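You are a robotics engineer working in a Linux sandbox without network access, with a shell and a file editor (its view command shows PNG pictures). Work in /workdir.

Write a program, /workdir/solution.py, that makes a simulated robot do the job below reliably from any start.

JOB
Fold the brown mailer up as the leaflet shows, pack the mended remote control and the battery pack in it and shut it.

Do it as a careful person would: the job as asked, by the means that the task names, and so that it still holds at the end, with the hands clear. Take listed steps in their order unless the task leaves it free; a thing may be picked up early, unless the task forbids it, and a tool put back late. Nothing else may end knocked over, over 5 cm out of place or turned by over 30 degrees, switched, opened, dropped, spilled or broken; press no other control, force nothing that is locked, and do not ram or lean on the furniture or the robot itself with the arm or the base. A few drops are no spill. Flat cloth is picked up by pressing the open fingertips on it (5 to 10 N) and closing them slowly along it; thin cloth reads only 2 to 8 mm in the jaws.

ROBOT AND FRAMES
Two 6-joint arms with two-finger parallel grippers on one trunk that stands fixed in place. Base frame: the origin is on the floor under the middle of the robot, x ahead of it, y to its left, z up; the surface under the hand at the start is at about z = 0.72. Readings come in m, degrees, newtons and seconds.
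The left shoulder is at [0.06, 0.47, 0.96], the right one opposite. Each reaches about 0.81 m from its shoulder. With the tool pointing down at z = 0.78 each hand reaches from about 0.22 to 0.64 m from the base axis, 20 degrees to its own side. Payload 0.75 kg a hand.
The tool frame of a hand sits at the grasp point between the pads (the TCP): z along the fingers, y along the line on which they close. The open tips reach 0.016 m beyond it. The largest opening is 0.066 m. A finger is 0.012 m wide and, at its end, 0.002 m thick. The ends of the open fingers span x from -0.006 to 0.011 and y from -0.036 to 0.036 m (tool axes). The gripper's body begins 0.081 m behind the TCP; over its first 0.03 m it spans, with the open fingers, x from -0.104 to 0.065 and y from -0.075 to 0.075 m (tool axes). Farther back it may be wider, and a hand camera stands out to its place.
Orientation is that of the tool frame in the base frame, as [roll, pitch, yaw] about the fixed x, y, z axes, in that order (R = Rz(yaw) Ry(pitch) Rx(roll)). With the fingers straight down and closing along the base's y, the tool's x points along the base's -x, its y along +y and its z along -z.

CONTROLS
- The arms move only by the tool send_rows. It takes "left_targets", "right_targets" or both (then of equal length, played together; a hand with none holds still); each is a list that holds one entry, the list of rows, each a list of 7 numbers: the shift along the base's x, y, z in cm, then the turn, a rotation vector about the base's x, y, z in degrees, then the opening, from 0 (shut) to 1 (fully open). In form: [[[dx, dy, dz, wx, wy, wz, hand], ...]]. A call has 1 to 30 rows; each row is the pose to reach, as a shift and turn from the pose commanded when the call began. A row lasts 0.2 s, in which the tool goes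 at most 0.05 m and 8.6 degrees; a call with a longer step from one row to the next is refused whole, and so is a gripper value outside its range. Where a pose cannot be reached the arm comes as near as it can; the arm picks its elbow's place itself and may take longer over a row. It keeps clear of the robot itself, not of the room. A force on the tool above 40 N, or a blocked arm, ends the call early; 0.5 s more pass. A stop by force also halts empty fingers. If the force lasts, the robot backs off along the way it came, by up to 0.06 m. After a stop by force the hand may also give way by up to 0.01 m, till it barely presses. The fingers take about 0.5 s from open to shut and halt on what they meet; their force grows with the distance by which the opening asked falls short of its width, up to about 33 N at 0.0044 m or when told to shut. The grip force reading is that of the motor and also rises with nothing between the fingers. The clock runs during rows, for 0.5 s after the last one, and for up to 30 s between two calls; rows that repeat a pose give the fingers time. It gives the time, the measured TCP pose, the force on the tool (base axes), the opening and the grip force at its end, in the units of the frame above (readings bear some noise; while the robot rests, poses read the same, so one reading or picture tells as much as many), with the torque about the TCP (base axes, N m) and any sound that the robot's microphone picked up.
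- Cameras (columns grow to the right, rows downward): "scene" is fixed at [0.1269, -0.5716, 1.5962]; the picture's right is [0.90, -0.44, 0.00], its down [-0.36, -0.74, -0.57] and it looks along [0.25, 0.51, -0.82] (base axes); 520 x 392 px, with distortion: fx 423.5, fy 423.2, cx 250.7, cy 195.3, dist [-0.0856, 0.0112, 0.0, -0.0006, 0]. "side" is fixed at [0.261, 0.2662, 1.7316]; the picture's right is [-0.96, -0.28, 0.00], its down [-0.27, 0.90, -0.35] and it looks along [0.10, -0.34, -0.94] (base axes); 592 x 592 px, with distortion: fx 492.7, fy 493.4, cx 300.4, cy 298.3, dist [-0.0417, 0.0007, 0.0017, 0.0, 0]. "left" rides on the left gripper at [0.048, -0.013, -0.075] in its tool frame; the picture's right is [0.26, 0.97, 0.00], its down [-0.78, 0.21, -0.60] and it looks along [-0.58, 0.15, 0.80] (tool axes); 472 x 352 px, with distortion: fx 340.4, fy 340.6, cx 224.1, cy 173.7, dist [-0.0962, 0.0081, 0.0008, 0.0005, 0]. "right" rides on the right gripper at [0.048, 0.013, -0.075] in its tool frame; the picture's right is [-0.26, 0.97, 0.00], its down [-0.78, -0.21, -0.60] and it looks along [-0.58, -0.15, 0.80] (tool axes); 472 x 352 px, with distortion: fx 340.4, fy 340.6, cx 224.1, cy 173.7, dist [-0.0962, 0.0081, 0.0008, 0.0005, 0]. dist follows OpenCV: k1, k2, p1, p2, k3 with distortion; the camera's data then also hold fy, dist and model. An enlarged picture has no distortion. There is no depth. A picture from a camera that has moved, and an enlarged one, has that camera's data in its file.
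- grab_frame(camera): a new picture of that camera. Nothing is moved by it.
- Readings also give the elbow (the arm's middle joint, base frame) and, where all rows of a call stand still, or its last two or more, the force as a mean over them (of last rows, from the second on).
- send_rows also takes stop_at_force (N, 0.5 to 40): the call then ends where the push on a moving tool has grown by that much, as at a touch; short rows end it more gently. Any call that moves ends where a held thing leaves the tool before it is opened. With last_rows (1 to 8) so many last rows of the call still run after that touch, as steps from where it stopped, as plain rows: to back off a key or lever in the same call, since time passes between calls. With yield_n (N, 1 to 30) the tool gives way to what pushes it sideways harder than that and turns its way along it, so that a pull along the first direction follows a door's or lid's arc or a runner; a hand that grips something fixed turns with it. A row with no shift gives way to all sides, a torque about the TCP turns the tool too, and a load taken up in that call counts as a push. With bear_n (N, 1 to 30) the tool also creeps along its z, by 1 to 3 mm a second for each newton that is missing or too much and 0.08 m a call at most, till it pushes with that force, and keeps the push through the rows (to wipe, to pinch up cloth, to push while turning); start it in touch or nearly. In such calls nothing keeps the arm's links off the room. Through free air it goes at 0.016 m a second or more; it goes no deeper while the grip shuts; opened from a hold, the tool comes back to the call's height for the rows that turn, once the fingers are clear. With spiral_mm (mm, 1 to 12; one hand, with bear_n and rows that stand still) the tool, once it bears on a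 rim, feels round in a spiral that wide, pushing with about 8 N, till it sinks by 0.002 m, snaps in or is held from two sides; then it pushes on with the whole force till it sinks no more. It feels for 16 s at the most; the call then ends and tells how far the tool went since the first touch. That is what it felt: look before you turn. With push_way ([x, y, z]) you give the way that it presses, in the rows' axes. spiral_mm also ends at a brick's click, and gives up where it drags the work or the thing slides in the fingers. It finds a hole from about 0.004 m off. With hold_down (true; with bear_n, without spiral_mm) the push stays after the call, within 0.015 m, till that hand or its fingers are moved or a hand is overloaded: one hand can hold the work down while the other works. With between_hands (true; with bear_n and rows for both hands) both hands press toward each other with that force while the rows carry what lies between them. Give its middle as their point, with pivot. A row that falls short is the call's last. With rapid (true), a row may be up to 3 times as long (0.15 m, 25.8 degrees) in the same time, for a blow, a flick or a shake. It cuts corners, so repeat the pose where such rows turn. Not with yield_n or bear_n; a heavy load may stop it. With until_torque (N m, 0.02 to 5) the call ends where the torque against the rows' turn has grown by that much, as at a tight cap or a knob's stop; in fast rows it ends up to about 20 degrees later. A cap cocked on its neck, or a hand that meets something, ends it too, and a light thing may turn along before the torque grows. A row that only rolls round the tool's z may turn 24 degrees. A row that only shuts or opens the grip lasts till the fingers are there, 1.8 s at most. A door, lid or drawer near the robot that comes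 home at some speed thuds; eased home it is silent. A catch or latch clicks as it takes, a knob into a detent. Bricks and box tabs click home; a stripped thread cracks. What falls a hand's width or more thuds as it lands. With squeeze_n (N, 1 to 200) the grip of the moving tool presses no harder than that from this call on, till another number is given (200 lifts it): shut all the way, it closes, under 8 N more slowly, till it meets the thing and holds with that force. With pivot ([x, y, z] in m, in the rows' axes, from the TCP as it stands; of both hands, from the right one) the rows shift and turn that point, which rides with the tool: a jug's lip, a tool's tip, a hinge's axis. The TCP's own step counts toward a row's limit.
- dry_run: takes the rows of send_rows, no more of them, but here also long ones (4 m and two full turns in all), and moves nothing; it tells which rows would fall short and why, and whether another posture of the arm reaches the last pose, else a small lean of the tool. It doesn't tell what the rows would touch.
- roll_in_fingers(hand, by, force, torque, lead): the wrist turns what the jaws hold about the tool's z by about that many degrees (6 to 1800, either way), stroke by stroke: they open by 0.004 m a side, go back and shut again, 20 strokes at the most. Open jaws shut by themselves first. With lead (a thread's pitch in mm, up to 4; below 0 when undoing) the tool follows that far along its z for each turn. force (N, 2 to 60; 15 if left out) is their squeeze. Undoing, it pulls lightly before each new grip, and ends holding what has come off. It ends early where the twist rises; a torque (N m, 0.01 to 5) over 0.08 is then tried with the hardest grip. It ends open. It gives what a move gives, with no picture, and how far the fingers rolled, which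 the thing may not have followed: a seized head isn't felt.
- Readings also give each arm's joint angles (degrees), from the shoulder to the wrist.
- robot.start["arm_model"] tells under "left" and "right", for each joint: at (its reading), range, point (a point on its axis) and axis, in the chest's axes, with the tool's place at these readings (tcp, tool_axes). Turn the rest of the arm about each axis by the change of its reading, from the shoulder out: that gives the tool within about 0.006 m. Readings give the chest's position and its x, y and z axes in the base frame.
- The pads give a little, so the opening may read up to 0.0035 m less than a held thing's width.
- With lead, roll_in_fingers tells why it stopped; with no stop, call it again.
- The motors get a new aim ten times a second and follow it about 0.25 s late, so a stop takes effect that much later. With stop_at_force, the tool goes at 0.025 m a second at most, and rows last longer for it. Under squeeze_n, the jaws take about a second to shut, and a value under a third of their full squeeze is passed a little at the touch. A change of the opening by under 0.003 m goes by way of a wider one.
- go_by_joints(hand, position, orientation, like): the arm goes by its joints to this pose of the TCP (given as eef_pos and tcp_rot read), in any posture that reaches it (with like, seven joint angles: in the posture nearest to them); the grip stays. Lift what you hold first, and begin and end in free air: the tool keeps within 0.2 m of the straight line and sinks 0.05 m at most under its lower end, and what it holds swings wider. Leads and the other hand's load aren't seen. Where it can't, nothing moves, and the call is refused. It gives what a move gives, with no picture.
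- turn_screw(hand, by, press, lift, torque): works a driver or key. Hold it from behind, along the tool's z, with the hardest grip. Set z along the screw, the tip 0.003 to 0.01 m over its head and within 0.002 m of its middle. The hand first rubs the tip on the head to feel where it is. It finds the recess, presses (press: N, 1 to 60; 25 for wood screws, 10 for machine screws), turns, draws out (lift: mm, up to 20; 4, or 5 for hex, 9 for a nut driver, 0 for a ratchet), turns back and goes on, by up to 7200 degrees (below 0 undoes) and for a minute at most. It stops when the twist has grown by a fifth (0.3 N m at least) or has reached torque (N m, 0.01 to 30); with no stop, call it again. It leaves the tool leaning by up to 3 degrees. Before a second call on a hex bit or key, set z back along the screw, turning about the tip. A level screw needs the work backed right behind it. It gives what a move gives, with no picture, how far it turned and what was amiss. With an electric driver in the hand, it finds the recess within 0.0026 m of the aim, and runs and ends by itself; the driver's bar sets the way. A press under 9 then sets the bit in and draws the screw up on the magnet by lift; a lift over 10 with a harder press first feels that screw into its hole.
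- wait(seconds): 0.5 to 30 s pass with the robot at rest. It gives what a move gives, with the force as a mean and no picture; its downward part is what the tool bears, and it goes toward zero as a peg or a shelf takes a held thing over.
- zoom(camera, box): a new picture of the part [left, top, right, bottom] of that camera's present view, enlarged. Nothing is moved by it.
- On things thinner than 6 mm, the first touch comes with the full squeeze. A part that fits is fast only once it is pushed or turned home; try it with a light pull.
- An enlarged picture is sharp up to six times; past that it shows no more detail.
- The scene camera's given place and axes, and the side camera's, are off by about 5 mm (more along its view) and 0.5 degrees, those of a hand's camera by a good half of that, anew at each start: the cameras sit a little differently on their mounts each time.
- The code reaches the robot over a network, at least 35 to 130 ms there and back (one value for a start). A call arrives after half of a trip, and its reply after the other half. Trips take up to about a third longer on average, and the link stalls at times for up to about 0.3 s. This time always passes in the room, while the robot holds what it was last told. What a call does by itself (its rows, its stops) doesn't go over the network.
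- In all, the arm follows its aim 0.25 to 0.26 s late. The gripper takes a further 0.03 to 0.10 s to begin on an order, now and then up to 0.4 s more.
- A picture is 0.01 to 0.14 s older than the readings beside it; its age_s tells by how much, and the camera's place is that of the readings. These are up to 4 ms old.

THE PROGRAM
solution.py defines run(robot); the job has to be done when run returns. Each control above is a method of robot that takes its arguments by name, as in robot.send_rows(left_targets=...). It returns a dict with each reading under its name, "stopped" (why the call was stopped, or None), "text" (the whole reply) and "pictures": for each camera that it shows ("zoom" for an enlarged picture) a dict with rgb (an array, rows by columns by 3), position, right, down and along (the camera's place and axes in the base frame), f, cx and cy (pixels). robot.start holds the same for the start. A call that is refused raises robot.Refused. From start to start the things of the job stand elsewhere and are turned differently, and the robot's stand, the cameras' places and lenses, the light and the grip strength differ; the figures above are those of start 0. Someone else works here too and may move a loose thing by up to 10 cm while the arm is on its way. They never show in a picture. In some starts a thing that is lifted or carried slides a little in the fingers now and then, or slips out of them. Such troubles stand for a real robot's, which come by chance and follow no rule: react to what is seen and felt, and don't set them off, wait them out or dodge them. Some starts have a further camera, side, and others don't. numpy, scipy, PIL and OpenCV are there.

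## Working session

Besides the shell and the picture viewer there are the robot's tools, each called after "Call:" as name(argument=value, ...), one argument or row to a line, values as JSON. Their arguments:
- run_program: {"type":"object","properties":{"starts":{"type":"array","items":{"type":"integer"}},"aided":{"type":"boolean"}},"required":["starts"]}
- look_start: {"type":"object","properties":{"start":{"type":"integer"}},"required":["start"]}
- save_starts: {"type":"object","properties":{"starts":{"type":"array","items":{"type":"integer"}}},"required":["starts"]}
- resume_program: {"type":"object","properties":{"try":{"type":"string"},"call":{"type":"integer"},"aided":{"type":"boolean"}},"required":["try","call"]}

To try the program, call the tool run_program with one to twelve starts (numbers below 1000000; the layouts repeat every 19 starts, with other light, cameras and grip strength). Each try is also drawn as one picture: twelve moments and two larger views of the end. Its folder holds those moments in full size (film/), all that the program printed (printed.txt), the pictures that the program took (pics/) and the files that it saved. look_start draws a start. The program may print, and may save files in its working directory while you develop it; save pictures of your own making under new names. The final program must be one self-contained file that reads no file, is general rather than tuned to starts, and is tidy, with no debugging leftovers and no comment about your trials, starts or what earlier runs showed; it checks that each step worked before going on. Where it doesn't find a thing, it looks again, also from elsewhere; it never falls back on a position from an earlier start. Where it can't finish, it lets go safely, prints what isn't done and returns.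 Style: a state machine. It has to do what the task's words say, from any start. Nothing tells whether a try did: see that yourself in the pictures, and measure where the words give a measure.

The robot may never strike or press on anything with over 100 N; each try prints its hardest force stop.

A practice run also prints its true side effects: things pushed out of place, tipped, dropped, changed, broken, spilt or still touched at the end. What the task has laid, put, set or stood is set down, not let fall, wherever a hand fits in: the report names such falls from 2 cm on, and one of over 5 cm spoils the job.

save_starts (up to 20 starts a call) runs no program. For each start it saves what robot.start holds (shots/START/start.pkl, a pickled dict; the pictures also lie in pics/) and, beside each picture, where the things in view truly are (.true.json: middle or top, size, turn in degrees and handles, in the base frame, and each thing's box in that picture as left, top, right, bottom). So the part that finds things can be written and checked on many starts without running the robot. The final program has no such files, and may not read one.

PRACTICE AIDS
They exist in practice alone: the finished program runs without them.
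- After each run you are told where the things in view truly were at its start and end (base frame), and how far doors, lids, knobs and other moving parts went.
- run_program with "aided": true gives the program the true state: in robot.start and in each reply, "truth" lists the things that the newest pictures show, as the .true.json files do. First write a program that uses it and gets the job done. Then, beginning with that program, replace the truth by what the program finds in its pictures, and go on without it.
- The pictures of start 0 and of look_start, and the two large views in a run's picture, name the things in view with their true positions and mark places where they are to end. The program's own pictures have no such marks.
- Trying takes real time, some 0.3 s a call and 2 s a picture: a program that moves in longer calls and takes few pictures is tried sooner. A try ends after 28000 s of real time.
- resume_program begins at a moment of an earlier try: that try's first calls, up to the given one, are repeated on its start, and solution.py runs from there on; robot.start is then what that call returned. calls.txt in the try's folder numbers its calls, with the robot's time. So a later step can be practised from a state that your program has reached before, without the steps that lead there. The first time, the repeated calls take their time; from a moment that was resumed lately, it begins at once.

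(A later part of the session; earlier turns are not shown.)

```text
truly, at the start (base frame, m): brown mailer middle [0.344, 0.085, 0.721], turned -70.0 degrees; mended remote control middle [0.303, -0.315, 0.728], turned -121.0 degrees; brown mailer inside top [0.348, 0.086, 0.723], turned -70.0 degrees; battery pack middle [0.49, -0.317, 0.728], turned -109.0 degrees; brown mailer right inner wall middle [0.41, -0.099, 0.721], turned to 0.0 degrees (shut 90.0, open 0.0); brown mailer right outer wall middle [0.388, -0.036, 0.721], turned to -0.0 degrees (shut 90.0, open 0.0); brown mailer front wall middle [0.26, 0.055, 0.721], turned to 0.0 degrees (shut 90.0, open 0.0); brown mailer right front ear middle [0.302, -0.059, 0.721], turned to -0.0 degrees (shut 90.0, open 0.0); brown mailer right wall top middle [0.399, -0.068, 0.721], turned to 0.0 degrees (shut 90.0, open 0.0); brown mailer back wall middle [0.428, 0.116, 0.721], turned to -0.0 degrees (shut 90.0, open 0.0); brown mailer right back ear middle [0.468, 0.001, 0.721], turned to 0.0 degrees (shut 90.0, open 0.0); brown mailer left outer wall middle [0.3, 0.207, 0.721], turned to -0.0 degrees (shut 90.0, open 0.0); brown mailer left front ear middle [0.22, 0.169, 0.721], turned to -0.0 degrees (shut 90.0, open 0.0); brown mailer lid middle [0.511, 0.145, 0.721], turned to -0.0 degrees (shut 90.0, open 0.0); brown mailer left back ear middle [0.386, 0.229, 0.721], turned to 0.0 degrees (shut 90.0, open 0.0); brown mailer right lid wing middle [0.549, 0.043, 0.721], turned to 0.0 degrees (shut 90.0, open 0.0)
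truly, at the end (base frame, m): brown mailer middle [0.368, -0.006, 0.721], turned -89.0 degrees; mended remote control middle [0.355, -0.006, 0.731], turned -179.0 degrees; brown mailer inside top [0.372, -0.006, 0.723], turned -89.0 degrees; battery pack middle [0.403, -0.002, 0.731], turned 92.0 degrees; brown mailer right wall top middle [0.369, -0.101, 0.783], turned to 80.6 degrees (shut 90.0, open 0.0); brown mailer left wall top middle [0.366, 0.089, 0.783], turned to 82.4 degrees (shut 90.0, open 0.0); brown mailer right front ear middle [0.335, -0.102, 0.752], turned to 89.5 degrees (shut 90.0, open 0.0); brown mailer right outer wall middle [0.369, -0.105, 0.752], turned to 89.6 degrees (shut 90.0, open 0.0); brown mailer right lid wing middle [0.369, -0.092, 0.758], turned to 94.1 degrees (shut 90.0, open 0.0); brown mailer left outer wall middle [0.366, 0.092, 0.752], turned to 89.6 degrees (shut 90.0, open 0.0); brown mailer left front ear middle [0.332, 0.088, 0.752], turned to 89.5 degrees (shut 90.0, open 0.0); brown mailer right inner wall middle [0.369, -0.098, 0.754], turned to 98.6 degrees (shut 90.0, open 0.0); brown mailer left lid wing middle [0.367, 0.08, 0.758], turned to 92.2 degrees (shut 90.0, open 0.0); brown mailer left inner wall middle [0.366, 0.085, 0.753], turned to 96.9 degrees (shut 90.0, open 0.0); brown mailer left back ear middle [0.398, 0.089, 0.75], turned to 89.5 degrees (shut 90.0, open 0.0); brown mailer right back ear middle [0.401, -0.101, 0.75], turned to 89.5 degrees (shut 90.0, open 0.0)
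truly, parts that move: brown mailer right inner wall turns from 90 (shut) to 0 (open) degrees: 0 at the start, -1.1 to 110.8 on the way, 98.6 at the end; brown mailer right outer wall turns from 90 (shut) to 0 (open) degrees: -0 at the start, -0.2 to 90.4 on the way, 89.6 at the end; brown mailer front wall turns from 90 (shut) to 0 (open) degrees: 0 at the start, 0 to 141.2 on the way, 88.2 at the end; brown mailer right front ear turns from 90 (shut) to 0 (open) degrees: -0 at the start, -13.3 to 154 on the way, 89.5 at the end; brown mailer right wall top turns from 90 (shut) to 0 (open) degrees: 0 at the start, 0 to 84.6 on the way, 80.6 at the end; brown mailer back wall turns from 90 (shut) to 0 (open) degrees: -0 at the start, -0 to 91.2 on the way, 91.2 at the end; brown mailer right back ear turns from 90 (shut) to 0 (open) degrees: 0 at the start, -1.2 to 149.5 on the way, 89.5 at the end; brown mailer left outer wall turns from 90 (shut) to 0 (open) degrees: -0 at the start, -0.3 to 90.4 on the way, 89.6 at the end
The mailer is folded, packed and shut.

start 48: the program ran to its end; ended at 766 s after 361 calls; force stops 0; side effects: none; picture: runs/094_start48/film.png
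truly, at the start (base frame, m): brown mailer middle [0.297, 0.023, 0.721], turned -93.0 degrees; mended remote control middle [0.319, -0.323, 0.728], turned -59.0 degrees; brown mailer inside top [0.301, 0.023, 0.723], turned -93.0 degrees; battery pack middle [0.489, -0.375, 0.728], turned -84.0 degrees; brown mailer back wall middle [0.386, 0.019, 0.721], turned to -0.0 degrees (shut 90.0, open 0.0); brown mailer right back ear middle [0.379, -0.102, 0.721], turned to 0.0 degrees (shut 90.0, open 0.0); brown mailer lid middle [0.474, 0.014, 0.721], turned to -0.0 degrees (shut 90.0, open 0.0); brown mailer left back ear middle [0.391, 0.14, 0.721], turned to 0.0 degrees (shut 90.0, open 0.0); brown mailer right outer wall middle [0.29, -0.106, 0.721], turned to -0.0 degrees (shut 90.0, open 0.0); brown mailer front wall middle [0.208, 0.027, 0.721], turned to 0.0 degrees (shut 90.0, open 0.0); brown mailer left outer wall middle [0.303, 0.152, 0.721], turned to -0.0 degrees (shut 90.0, open 0.0); brown mailer right lid wing middle [0.47, -0.095, 0.721], turned to 0.0 degrees (shut 90.0, open 0.0); brown mailer right wall top middle [0.289, -0.14, 0.721], turned to 0.0 degrees (shut 90.0, open 0.0); brown mailer left lid wing middle [0.48, 0.124, 0.721], turned to 0.0 degrees (shut 90.0, open 0.0); brown mailer left wall top middle [0.305, 0.186, 0.721], turned to 0.0 degrees (shut 90.0, open 0.0); brown mailer right front ear middle [0.203, -0.094, 0.721], turned to -0.0 degrees (shut 90.0, open 0.0)
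truly, at the end (base frame, m): brown mailer middle [0.377, -0.004, 0.721], turned -88.0 degrees; mended remote control middle [0.367, -0.005, 0.731], turned -179.0 degrees; brown mailer inside top [0.381, -0.004, 0.723], turned -88.0 degrees; battery pack middle [0.412, -0.002, 0.731], turned 92.0 degrees; brown mailer left wall top middle [0.375, 0.091, 0.783], turned to 81.7 degrees (shut 90.0, open 0.0); brown mailer right wall top middle [0.38, -0.1, 0.783], turned to 80.2 degrees (shut 90.0, open 0.0); brown mailer right front ear middle [0.346, -0.1, 0.752], turned to 89.5 degrees (shut 90.0, open 0.0); brown mailer left outer wall middle [0.375, 0.094, 0.752], turned to 89.6 degrees (shut 90.0, open 0.0); brown mailer left front ear middle [0.341, 0.09, 0.752], turned to 89.5 degrees (shut 90.0, open 0.0); brown mailer left lid wing middle [0.375, 0.081, 0.758], turned to 93.2 degrees (shut 90.0, open 0.0); brown mailer left inner wall middle [0.375, 0.087, 0.753], turned to 97.6 degrees (shut 90.0, open 0.0); brown mailer right lid wing middle [0.38, -0.092, 0.758], turned to 89.0 degrees (shut 90.0, open 0.0); brown mailer right outer wall middle [0.38, -0.103, 0.752], turned to 89.6 degrees (shut 90.0, open 0.0); brown mailer left back ear middle [0.407, 0.092, 0.75], turned to 89.5 degrees (shut 90.0, open 0.0); brown mailer right inner wall middle [0.38, -0.096, 0.754], turned to 99.1 degrees (shut 90.0, open 0.0); brown mailer right back ear middle [0.412, -0.099, 0.75], turned to 89.5 degrees (shut 90.0, open 0.0)
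truly, parts that move: brown mailer back wall turns from 90 (shut) to 0 (open) degrees: -0 at the start, -0 to 91.2 on the way, 91.2 at the end; brown mailer right back ear turns from 90 (shut) to 0 (open) degrees: 0 at the start, -1.2 to 150 on the way, 89.5 at the end; brown mailer lid turns from 90 (shut) to 0 (open) degrees: -0 at the start, -0 to 91.1 on the way, 91.1 at the end; brown mailer left back ear turns from 90 (shut) to 0 (open) degrees: 0 at the start, -6.6 to 144 on the way, 89.5 at the end; brown mailer right outer wall turns from 90 (shut) to 0 (open) degrees: -0 at the start, -0.2 to 90.4 on the way, 89.6 at the end; brown mailer front wall turns from 90 (shut) to 0 (open) degrees: 0 at the start, 0 to 145.4 on the way, 88 at the end; brown mailer left outer wall turns from 90 (shut) to 0 (open) degrees: -0 at the start, -0.6 to 90.4 on the way, 89.6 at the end; brown mailer right lid wing turns from 90 (shut) to 0 (open) degrees: 0 at the start, -1.9 to 154 on the way, 89 at the end
The mailer is folded, packed and shut.

start 49: the program ran to its end; ended at 1013 s after 472 calls; force stops 0; side effects: none; picture: runs/094_start49/film.png
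truly, at the start (base frame, m): brown mailer middle [0.316, -0.001, 0.721], turned -84.0 degrees; mended remote control middle [0.298, -0.304, 0.728], turned -78.0 degrees; brown mailer inside top [0.32, 0.0, 0.723], turned -84.0 degrees; battery pack middle [0.422, -0.343, 0.728], turned -92.0 degrees; brown mailer back wall middle [0.405, 0.009, 0.721], turned to -0.0 degrees (shut 90.0, open 0.0); brown mailer left back ear middle [0.39, 0.129, 0.721], turned to 0.0 degrees (shut 90.0, open 0.0); brown mailer front wall middle [0.227, -0.01, 0.721], turned to 0.0 degrees (shut 90.0, open 0.0); brown mailer left outer wall middle [0.302, 0.128, 0.721], turned to -0.0 degrees (shut 90.0, open 0.0); brown mailer right back ear middle [0.416, -0.112, 0.721], turned to 0.0 degrees (shut 90.0, open 0.0); brown mailer right outer wall middle [0.329, -0.129, 0.721], turned to -0.0 degrees (shut 90.0, open 0.0); brown mailer lid middle [0.492, 0.018, 0.721], turned to -0.0 degrees (shut 90.0, open 0.0); brown mailer left wall top middle [0.298, 0.161, 0.721], turned to 0.0 degrees (shut 90.0, open 0.0); brown mailer left front ear middle [0.215, 0.111, 0.721], turned to -0.0 degrees (shut 90.0, open 0.0); brown mailer right wall top middle [0.333, -0.163, 0.721], turned to 0.0 degrees (shut 90.0, open 0.0); brown mailer left lid wing middle [0.481, 0.127, 0.721], turned to 0.0 degrees (shut 90.0, open 0.0); brown mailer right front ear middle [0.241, -0.13, 0.721], turned to -0.0 degrees (shut 90.0, open 0.0)
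truly, at the end (base frame, m): brown mailer middle [0.365, 0.0, 0.721], turned -89.0 degrees; mended remote control middle [0.347, 0.003, 0.731], turned -179.0 degrees; brown mailer inside top [0.369, 0.0, 0.723], turned -89.0 degrees; battery pack middle [0.397, 0.001, 0.731], turned 90.0 degrees; brown mailer left lid wing middle [0.361, 0.087, 0.798], turned to 90.4 degrees (shut 90.0, open 0.0); brown mailer right lid wing middle [0.364, -0.087, 0.798], turned to 89.5 degrees (shut 90.0, open 0.0); brown mailer left wall top middle [0.364, 0.095, 0.783], turned to 82.2 degrees (shut 90.0, open 0.0); brown mailer tuck flap middle [0.302, -0.001, 0.849], turned to 33.2 degrees (shut 90.0, open 0.0); brown mailer right wall top middle [0.367, -0.095, 0.783], turned to 78.2 degrees (shut 90.0, open 0.0); brown mailer left outer wall middle [0.364, 0.098, 0.752], turned to 89.6 degrees (shut 90.0, open 0.0); brown mailer left front ear middle [0.332, 0.095, 0.75], turned to 89.5 degrees (shut 90.0, open 0.0); brown mailer right front ear middle [0.335, -0.096, 0.75], turned to 89.5 degrees (shut 90.0, open 0.0); brown mailer left inner wall middle [0.364, 0.091, 0.753], turned to 97.1 degrees (shut 90.0, open 0.0); brown mailer right outer wall middle [0.367, -0.099, 0.752], turned to 89.7 degrees (shut 90.0, open 0.0); brown mailer left back ear middle [0.396, 0.095, 0.75], turned to 89.5 degrees (shut 90.0, open 0.0); brown mailer right inner wall middle [0.367, -0.091, 0.754], turned to 100.9 degrees (shut 90.0, open 0.0)
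truly, parts that move: brown mailer back wall turns from 90 (shut) to 0 (open) degrees: -0 at the start, -0 to 91.3 on the way, 91.3 at the end; brown mailer left back ear turns from 90 (shut) to 0 (open) degrees: 0 at the start, -6.7 to 151.4 on the way, 89.5 at the end; brown mailer front wall turns from 90 (shut) to 0 (open) degrees: 0 at the start, 0 to 144.2 on the way, 91 at the end; brown mailer left outer wall turns from 90 (shut) to 0 (open) degrees: -0 at the start, -0.3 to 90.4 on the way, 89.6 at the end; brown mailer right back ear turns from 90 (shut) to 0 (open) degrees: 0 at the start, -1.2 to 153.8 on the way, 89.5 at the end; brown mailer right outer wall turns from 90 (shut) to 0 (open) degrees: -0 at the start, -0.2 to 90.4 on the way, 89.7 at the end; brown mailer lid turns from 90 (shut) to 0 (open) degrees: -0 at the start, -1 to 87.6 on the way, 87.4 at the end; brown mailer left wall top turns from 90 (shut) to 0 (open) degrees: 0 at the start, 0 to 85.9 on the way, 82.2 at the end
Not done: could not shut the lid; the steps from 'shut' on are left.

start 51: the program ran to its end; ended at 775 s after 357 calls; force stops 0; side effects: none; picture: runs/094_start51/film.png
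truly, at the start (base frame, m): brown mailer middle [0.298, 0.064, 0.721], turned -64.0 degrees; mended remote control middle [0.314, -0.312, 0.728], turned -87.0 degrees; brown mailer inside top [0.302, 0.066, 0.723], turned -64.0 degrees; battery pack middle [0.427, -0.321, 0.728], turned -62.0 degrees; brown mailer back wall middle [0.379, 0.103, 0.721], turned to -0.0 degrees (shut 90.0, open 0.0); brown mailer right back ear middle [0.431, -0.007, 0.721], turned to 0.0 degrees (shut 90.0, open 0.0); brown mailer right outer wall middle [0.355, -0.052, 0.721], turned to -0.0 degrees (shut 90.0, open 0.0); brown mailer right wall top middle [0.37, -0.083, 0.721], turned to 0.0 degrees (shut 90.0, open 0.0); brown mailer front wall middle [0.218, 0.025, 0.721], turned to 0.0 degrees (shut 90.0, open 0.0); brown mailer lid middle [0.458, 0.141, 0.721], turned to -0.0 degrees (shut 90.0, open 0.0); brown mailer right front ear middle [0.272, -0.084, 0.721], turned to -0.0 degrees (shut 90.0, open 0.0); brown mailer right lid wing middle [0.507, 0.043, 0.721], turned to 0.0 degrees (shut 90.0, open 0.0); brown mailer right inner wall middle [0.384, -0.113, 0.721], turned to 0.0 degrees (shut 90.0, open 0.0); brown mailer left back ear middle [0.325, 0.211, 0.721], turned to 0.0 degrees (shut 90.0, open 0.0); brown mailer left outer wall middle [0.242, 0.18, 0.721], turned to -0.0 degrees (shut 90.0, open 0.0); brown mailer left lid wing middle [0.411, 0.24, 0.721], turned to 0.0 degrees (shut 90.0, open 0.0)
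truly, at the end (base frame, m): brown mailer middle [0.368, 0.001, 0.721], turned -90.0 degrees; mended remote control middle [0.356, 0.0, 0.731], turned -179.0 degrees; brown mailer inside top [0.372, 0.001, 0.723], turned -90.0 degrees; battery pack middle [0.4, 0.002, 0.731], turned 91.0 degrees; brown mailer left wall top middle [0.368, 0.097, 0.783], turned to 81.9 degrees (shut 90.0, open 0.0); brown mailer right wall top middle [0.369, -0.094, 0.783], turned to 80.0 degrees (shut 90.0, open 0.0); brown mailer left outer wall middle [0.368, 0.1, 0.752], turned to 89.6 degrees (shut 90.0, open 0.0); brown mailer left lid wing middle [0.368, 0.087, 0.758], turned to 94.6 degrees (shut 90.0, open 0.0); brown mailer left inner wall middle [0.368, 0.093, 0.753], turned to 97.4 degrees (shut 90.0, open 0.0); brown mailer right front ear middle [0.335, -0.094, 0.752], turned to 89.8 degrees (shut 90.0, open 0.0); brown mailer left back ear middle [0.4, 0.097, 0.75], turned to 89.5 degrees (shut 90.0, open 0.0); brown mailer right outer wall middle [0.369, -0.097, 0.752], turned to 89.6 degrees (shut 90.0, open 0.0); brown mailer right lid wing middle [0.369, -0.085, 0.758], turned to 91.5 degrees (shut 90.0, open 0.0); brown mailer right inner wall middle [0.369, -0.09, 0.754], turned to 99.3 degrees (shut 90.0, open 0.0); brown mailer right back ear middle [0.401, -0.094, 0.75], turned to 89.5 degrees (shut 90.0, open 0.0); brown mailer lid middle [0.369, 0.001, 0.78], turned to 91.0 degrees (shut 90.0, open 0.0)
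truly, parts that move: brown mailer back wall turns from 90 (shut) to 0 (open) degrees: -0 at the start, -0 to 91.3 on the way, 91.3 at the end; brown mailer right back ear turns from 90 (shut) to 0 (open) degrees: 0 at the start, -1.2 to 149 on the way, 89.5 at the end; brown mailer right outer wall turns from 90 (shut) to 0 (open) degrees: -0 at the start, -3.5 to 90.6 on the way, 89.6 at the end; brown mailer right wall top turns from 90 (shut) to 0 (open) degrees: 0 at the start, 0 to 84.6 on the way, 80 at the end; brown mailer front wall turns from 90 (shut) to 0 (open) degrees: 0 at the start, 0 to 142.1 on the way, 88 at the end; brown mailer lid turns from 90 (shut) to 0 (open) degrees: -0 at the start, -0.4 to 91.1 on the way, 91 at the end; brown mailer right front ear turns from 90 (shut) to 0 (open) degrees: -0 at the start, -15.9 to 164 on the way, 89.8 at the end; brown mailer right lid wing turns from 90 (shut) to 0 (open) degrees: 0 at the start, -1.5 to 156.3 on the way, 91.5 at the end
The mailer is folded, packed and shut.

start 52: the program ran to its end; ended at 779 s after 338 calls; force stops 0; side effects: none; picture: runs/094_start52/film.png
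truly, at the start (base frame, m): brown mailer middle [0.272, 0.072, 0.721], turned -81.0 degrees; mended remote control middle [0.301, -0.344, 0.728], turned -81.0 degrees; brown mailer inside top [0.276, 0.072, 0.723], turned -81.0 degrees; battery pack middle [0.444, -0.319, 0.728], turned -80.0 degrees; brown mailer back wall middle [0.361, 0.085, 0.721], turned to -0.0 degrees (shut 90.0, open 0.0); brown mailer right back ear middle [0.378, -0.034, 0.721], turned to 0.0 degrees (shut 90.0, open 0.0); brown mailer lid middle [0.448, 0.099, 0.721], turned to -0.0 degrees (shut 90.0, open 0.0); brown mailer right outer wall middle [0.292, -0.056, 0.721], turned to -0.0 degrees (shut 90.0, open 0.0); brown mailer right lid wing middle [0.465, -0.009, 0.721], turned to 0.0 degrees (shut 90.0, open 0.0); brown mailer right wall top middle [0.297, -0.089, 0.721], turned to 0.0 degrees (shut 90.0, open 0.0); brown mailer left back ear middle [0.341, 0.205, 0.721], turned to 0.0 degrees (shut 90.0, open 0.0); brown mailer front wall middle [0.184, 0.058, 0.721], turned to 0.0 degrees (shut 90.0, open 0.0); brown mailer left outer wall middle [0.253, 0.199, 0.721], turned to -0.0 degrees (shut 90.0, open 0.0); brown mailer left lid wing middle [0.432, 0.207, 0.721], turned to 0.0 degrees (shut 90.0, open 0.0); brown mailer right inner wall middle [0.302, -0.122, 0.721], turned to 0.0 degrees (shut 90.0, open 0.0); brown mailer right front ear middle [0.204, -0.061, 0.721], turned to -0.0 degrees (shut 90.0, open 0.0)
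truly, at the end (base frame, m): brown mailer middle [0.365, 0.003, 0.721], turned -90.0 degrees; mended remote control middle [0.347, 0.002, 0.731], turned -180.0 degrees; brown mailer inside top [0.369, 0.003, 0.723], turned -90.0 degrees; battery pack middle [0.398, 0.005, 0.731], turned 92.0 degrees; brown mailer left wall top middle [0.364, 0.099, 0.783], turned to 80.7 degrees (shut 90.0, open 0.0); brown mailer right wall top middle [0.366, -0.092, 0.783], turned to 79.4 degrees (shut 90.0, open 0.0); brown mailer left front ear middle [0.33, 0.098, 0.752], turned to 89.5 degrees (shut 90.0, open 0.0); brown mailer left outer wall middle [0.364, 0.102, 0.752], turned to 89.6 degrees (shut 90.0, open 0.0); brown mailer left lid wing middle [0.365, 0.089, 0.758], turned to 93.9 degrees (shut 90.0, open 0.0); brown mailer left inner wall middle [0.364, 0.095, 0.754], turned to 98.5 degrees (shut 90.0, open 0.0); brown mailer right front ear middle [0.332, -0.092, 0.752], turned to 89.6 degrees (shut 90.0, open 0.0); brown mailer left back ear middle [0.397, 0.099, 0.75], turned to 89.5 degrees (shut 90.0, open 0.0); brown mailer right outer wall middle [0.366, -0.095, 0.752], turned to 89.6 degrees (shut 90.0, open 0.0); brown mailer right lid wing middle [0.366, -0.082, 0.758], turned to 93.5 degrees (shut 90.0, open 0.0); brown mailer right inner wall middle [0.366, -0.088, 0.754], turned to 99.8 degrees (shut 90.0, open 0.0); brown mailer right back ear middle [0.398, -0.091, 0.75], turned to 89.5 degrees (shut 90.0, open 0.0)
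truly, parts that move: brown mailer back wall turns from 90 (shut) to 0 (open) degrees: -0 at the start, -0 to 91.2 on the way, 91.2 at the end; brown mailer right back ear turns from 90 (shut) to 0 (open) degrees: 0 at the start, -1.2 to 150.8 on the way, 89.5 at the end; brown mailer lid turns from 90 (shut) to 0 (open) degrees: -0 at the start, -0.7 to 91.1 on the way, 91.1 at the end; brown mailer right outer wall turns from 90 (shut) to 0 (open) degrees: -0 at the start, -0.3 to 90.4 on the way, 89.6 at the end; brown mailer right lid wing turns from 90 (shut) to 0 (open) degrees: 0 at the start, -4 to 158 on the way, 93.5 at the end; brown mailer right wall top turns from 90 (shut) to 0 (open) degrees: 0 at the start, 0 to 80.2 on the way, 79.4 at the end; brown mailer left back ear turns from 90 (shut) to 0 (open) degrees: 0 at the start, -6.8 to 149.5 on the way, 89.5 at the end; brown mailer front wall turns from 90 (shut) to 0 (open) degrees: 0 at the start, 0 to 142 on the way, 87.4 at the end
The mailer is folded, packed and shut.
```

```bash
cd /workdir && wc -l src/*.py && cat src/f_job.py
```

```text
  384 src/a_base.py
  185 src/b_model.py
  260 src/c_move.py
  328 src/d_see.py
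  527 src/e_hands.py
  255 src/f_job.py
    4 src/z_run.py
 1943 total


# ---------------------------------------------------------------- the job

FLAT_PLACE, WORK_PLACE, TRAY_PLACE = -33, 31, 16        # how far ahead of the bench's middle the mailer lies
SPARE_PLACES = {"left": [(537, 328, 285), (400, 440, 190)], "right": [(588, -238, 232), (450, -380, 120)]}
PINCH_TILTS = (-2.5, -3.2, -2.0)
LID_FLAPS = [("wing", 1), ("wing", -1), "flap"]


class Job(Hands):
    """A state machine: each state does one thing, looks at the result and names the next state."""

    def __init__(self, robot):
        super().__init__(robot)
        self.attempts, self.tabs = Counter(), Counter()
        self.doubtful_wings = set()
        self.strict = False     # after a mishap the mailer is brought to its place more exactly
        self.unpacked = {
            Item("remote control", "dark", 128, 42, 16): (BY_THE_SIDES, vec(0, -10, 0), vec(0, -24, 68)),
            Item("battery pack", "yellow", 56, 34, 16): (BY_THE_ENDS, vec(0, 33, 0), vec(0, -35, 70))}

    def attempt(self, what, limit=4):
        """Count an attempt and tell its number, from 0; give up after the limit."""
        self.attempts[what] += 1
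        if self.attempts[what] > limit:
            raise GiveUp("could not " + what)
        return self.attempts[what] - 1

    def tilt(self, what):
        return PINCH_TILTS[self.attempt(what, 6) % len(PINCH_TILTS)]

    def off(self, place, distance, degrees):
        away = self.mailer.state[:3] - place
        return np.linalg.norm(away[:2]) > distance or abs(away[2]) > degrees

    def bring_to(self, ahead, distance=12, degrees=4):
        place = self.bench.state + ahead * X
        if self.strict:
            distance, degrees = 6, 2.5
        while self.off(place, distance, degrees):
            self.attempt("slide the mailer into place", 18)
            sides = [self.mailer["outer", side] for side in (1, -1)]
            if max(sides) < 12:
                self.slide(place, FLAT_SIDE)
            elif min(sides) > 80 and all(self.room(arm, *LOCKED_SIDE[:2]) > 8 for arm in self.arms):
                self.slide(place, LOCKED_SIDE)
            else:
                self.tow(place)
            self.look()
        self.strict = False

    def begin(self):
        self.attempt("find the flat mailer", 5)
        self.survey()
        self.look()
        return "make room"

    def make_room(self):
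        for item in self.unpacked:
            known = item.state.copy()
            if self.in_the_way(item):
                self.attempt("set the %s aside" % item.name, 5)
                arm = self.hand_for(item.state[1])
                other, = (other.state[:2] for other in self.unpacked if other is not item)
                place = max(SPARE_PLACES[arm.name], key=lambda place: min(110, np.linalg.norm(other - place[:2])))
                grasp = max(FROM_AFAR, key=partial(self.face, arm, item))
                if self.pick(arm, item, grasp):
                    self.set_aside(arm, item, grasp, place)
                self.look()
                return "make room"
            item.state = known
        if not self.off(self.bench.state, 160, 180):
            return "side creases"
        self.drag(self.bench.state + FLAT_PLACE * X)
        self.look()
        if not self.off(self.bench.state, 160, 180):
            self.bring_to(FLAT_PLACE, 25, 10)
        return "begin"

    def side_creases(self):
        for arm in (self.right, self.left):
            step, top = "lift the %s side" % arm.name, ("top", -arm.side)
            if self.mailer[top] + self.mailer["inner", -arm.side] < np.interp(self.attempts[step], [2, 6], [11.5, 8]):
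                self.bring_to(FLAT_PLACE + self.bench.state[1], 8, 3)
                self.pinch_up(arm, SIDE_PINCH, self.tilt(step), 50, (13, 12))
                self.mailer[top] = 12
                self.look(top)
                return "side creases"
        return "lid up"

    def lid_up(self):
        if self.mailer["back"] > 28:
            return "front wall"
        self.bring_to(FLAT_PLACE, 8, 3)
        self.raise_back(self.tilt("lift the lid off the table"))
        self.look("back", "lid")
        return "lid up"

    def front_wall(self):
        if self.mailer["front"] > 78:
            return "back wall"
        self.bring_to(WORK_PLACE, 9, 3)
        if self.mailer["front"] < 8.5:
            self.pinch_up(self.right, FRONT_PINCH, self.tilt("lift the front wall"), 46, (10, 8))
            self.mailer["front"] = 13
        else:
            self.attempt("fold the front wall up")
            self.fold_front()
        self.look("front", ("front ear", 1), ("front ear", -1))
        return "front wall"

    def back_wall(self):
        if self.mailer["back"] > 79:
            return "ears"
        self.bring_to(WORK_PLACE, 9, 3)
        self.attempt("fold the back wall up")
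        self.fold_back()
        self.look("back", "lid", ("back ear", 1), ("back ear", -1))
        return "back wall"

    def ears(self):
        for arm in (self.right, self.left):
            step = "fold the %s ears in" % arm.name
            least = 83.5 if self.attempts[step] < 2 else 76
            ends = [end for end, name in ((1, "back ear"), (-1, "front ear")) if self.mailer[name, -arm.side] < least]
            if ends:
                self.bring_to(WORK_PLACE)
                self.attempt(step)
                self.hold_side(self.other(arm))
                for end in ends:
                    self.fold_ear(arm, end)
                self.play(self.lifting(self.other(arm)))
                self.look("front", "back", ("back ear", -arm.side), ("front ear", -arm.side))
                return "ears"
        return "walls upright"

    def walls_upright(self):
        leaning = [wall for wall, least in (("front", 83.5), ("back", 82)) if self.mailer[wall] < least]
        if not leaning or self.attempt("set the walls upright", 99) >= 2:
            return "side walls"
        self.bring_to(WORK_PLACE)
        self.hold_side(self.right)
        if "front" in leaning:
            self.right_front(self.left)
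        if "back" in leaning:
            self.right_back(self.left)
        self.play(self.lifting(self.right))
        self.look("front", "back")
        return "walls upright"

    def side_walls(self):
        for arm in (self.right, self.left):
            creases = [(name, -arm.side) for name in SIDE_CREASES]
            if self.mailer[creases[0]] > 80:
                if self.tabs[arm.name] >= 2 or self.attempt("press the %s tabs home" % arm.name, 99) >= 2:
                    continue
                clicks = self.body.clicks
                self.press_side(arm)
            else:
                self.bring_to(TRAY_PLACE, 25, 7)
                self.attempt("lock the %s side wall" % arm.name, 5)
                self.clamp(self.other(arm), 45, 10)
                if self.mailer[creases[0]] < 30:
                    self.raise_side(arm)
                    self.look(*creases, arm=arm)
                clicks = self.body.clicks
                if self.mailer[creases[0]] >= 30:
                    self.roll_side(arm)
                self.unclamp(self.other(arm))
            self.tabs[arm.name] += self.body.clicks - clicks
            self.look(*creases)
            return "side walls"
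        return "pack"

    def pack(self):
        if not self.unpacked:
            return "lid flaps"
        item, (grasp, goal, above) = next(iter(self.unpacked.items()))
        self.attempt("pack the " + item.name, 7)
        self.bring_to(TRAY_PLACE, 15, 6)
        self.find(item)
        packed, arm = self.inside(item), self.hand_for(item.state[1])
        if not packed and self.pick(arm, item, grasp):
            self.put(arm, item, grasp, goal, above)
            self.look(*LID_FLAPS)
            climb(item, self.views, (0, 1, 2), (8, 4, 2))
            packed = item.showing(self.views, 0.4) > 0.45 and self.inside(item)
        if packed:
            del self.unpacked[item]
        return "pack"

    def lid_flaps(self):
        for arm in self.arms:
            holder, upright = self.other(arm), self.mailer["lid"] < 18
            wing = upright and self.mailer["wing", -arm.side] < 66
            flap = upright and arm is self.right and self.mailer["flap"] < 40
            if not (flap or upright and self.mailer["wing", -arm.side] < 87 or arm in self.doubtful_wings):
                continue
            self.bring_to(TRAY_PLACE, 17, 7)
            self.attempt("fold the lid's flaps with the %s hand" % arm.name, 5)
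            if flap or wing:
                self.clamp(holder, -45, 14)
                if flap:
                    self.fold_flap(arm)
                if wing:
                    self.fold_wing(arm)
                self.pinch_wing(arm)
                self.unclamp(holder)
            else:
                self.hold_top(holder)
                self.pinch_wing(arm)
                self.play(self.leaving(holder))
            self.doubtful_wings.discard(arm)
            self.look("back", "lid", *LID_FLAPS)
            return "lid flaps"
        return "shut"

    def shut(self):
        if self.mailer["lid"] > 84:
            self.stand_back(*self.arms)
            return None
        self.bring_to(TRAY_PLACE, 13, 6)
        attempt = self.attempt("shut the lid", 5)
        self.shut_lid()
        self.look("lid", *LID_FLAPS, lookouts=LOW_LOOKOUTS)
        if self.mailer["lid"] > 42 or attempt % 2 == 0:
            return "shut"
        self.doubtful_wings = set(self.arms)
        return "lid flaps"

    def recover(self):
        self.attempt("go on after mishaps", 8)
        self.strict = True
        self.let_go()
        self.look(*NAMES[1:])

    def run(self, state="begin"):
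        upset = False
        try:
            while state:
                try:
                    if upset:
                        self.recover()
                    upset = False
                    state = getattr(self, state.replace(" ", "_"))()
                except (Trouble, self.robot.Refused) as trouble:
                    print("%s: %s" % (state, trouble))
                    upset = True
            print("The mailer is folded, packed and shut.")
        except GiveUp as reason:
            with suppress(Trouble, self.robot.Refused):
                self.let_go()
                self.stand_back(*self.arms)
            print("Not done: %s; the steps from '%s' on are left." % (reason, state))
```

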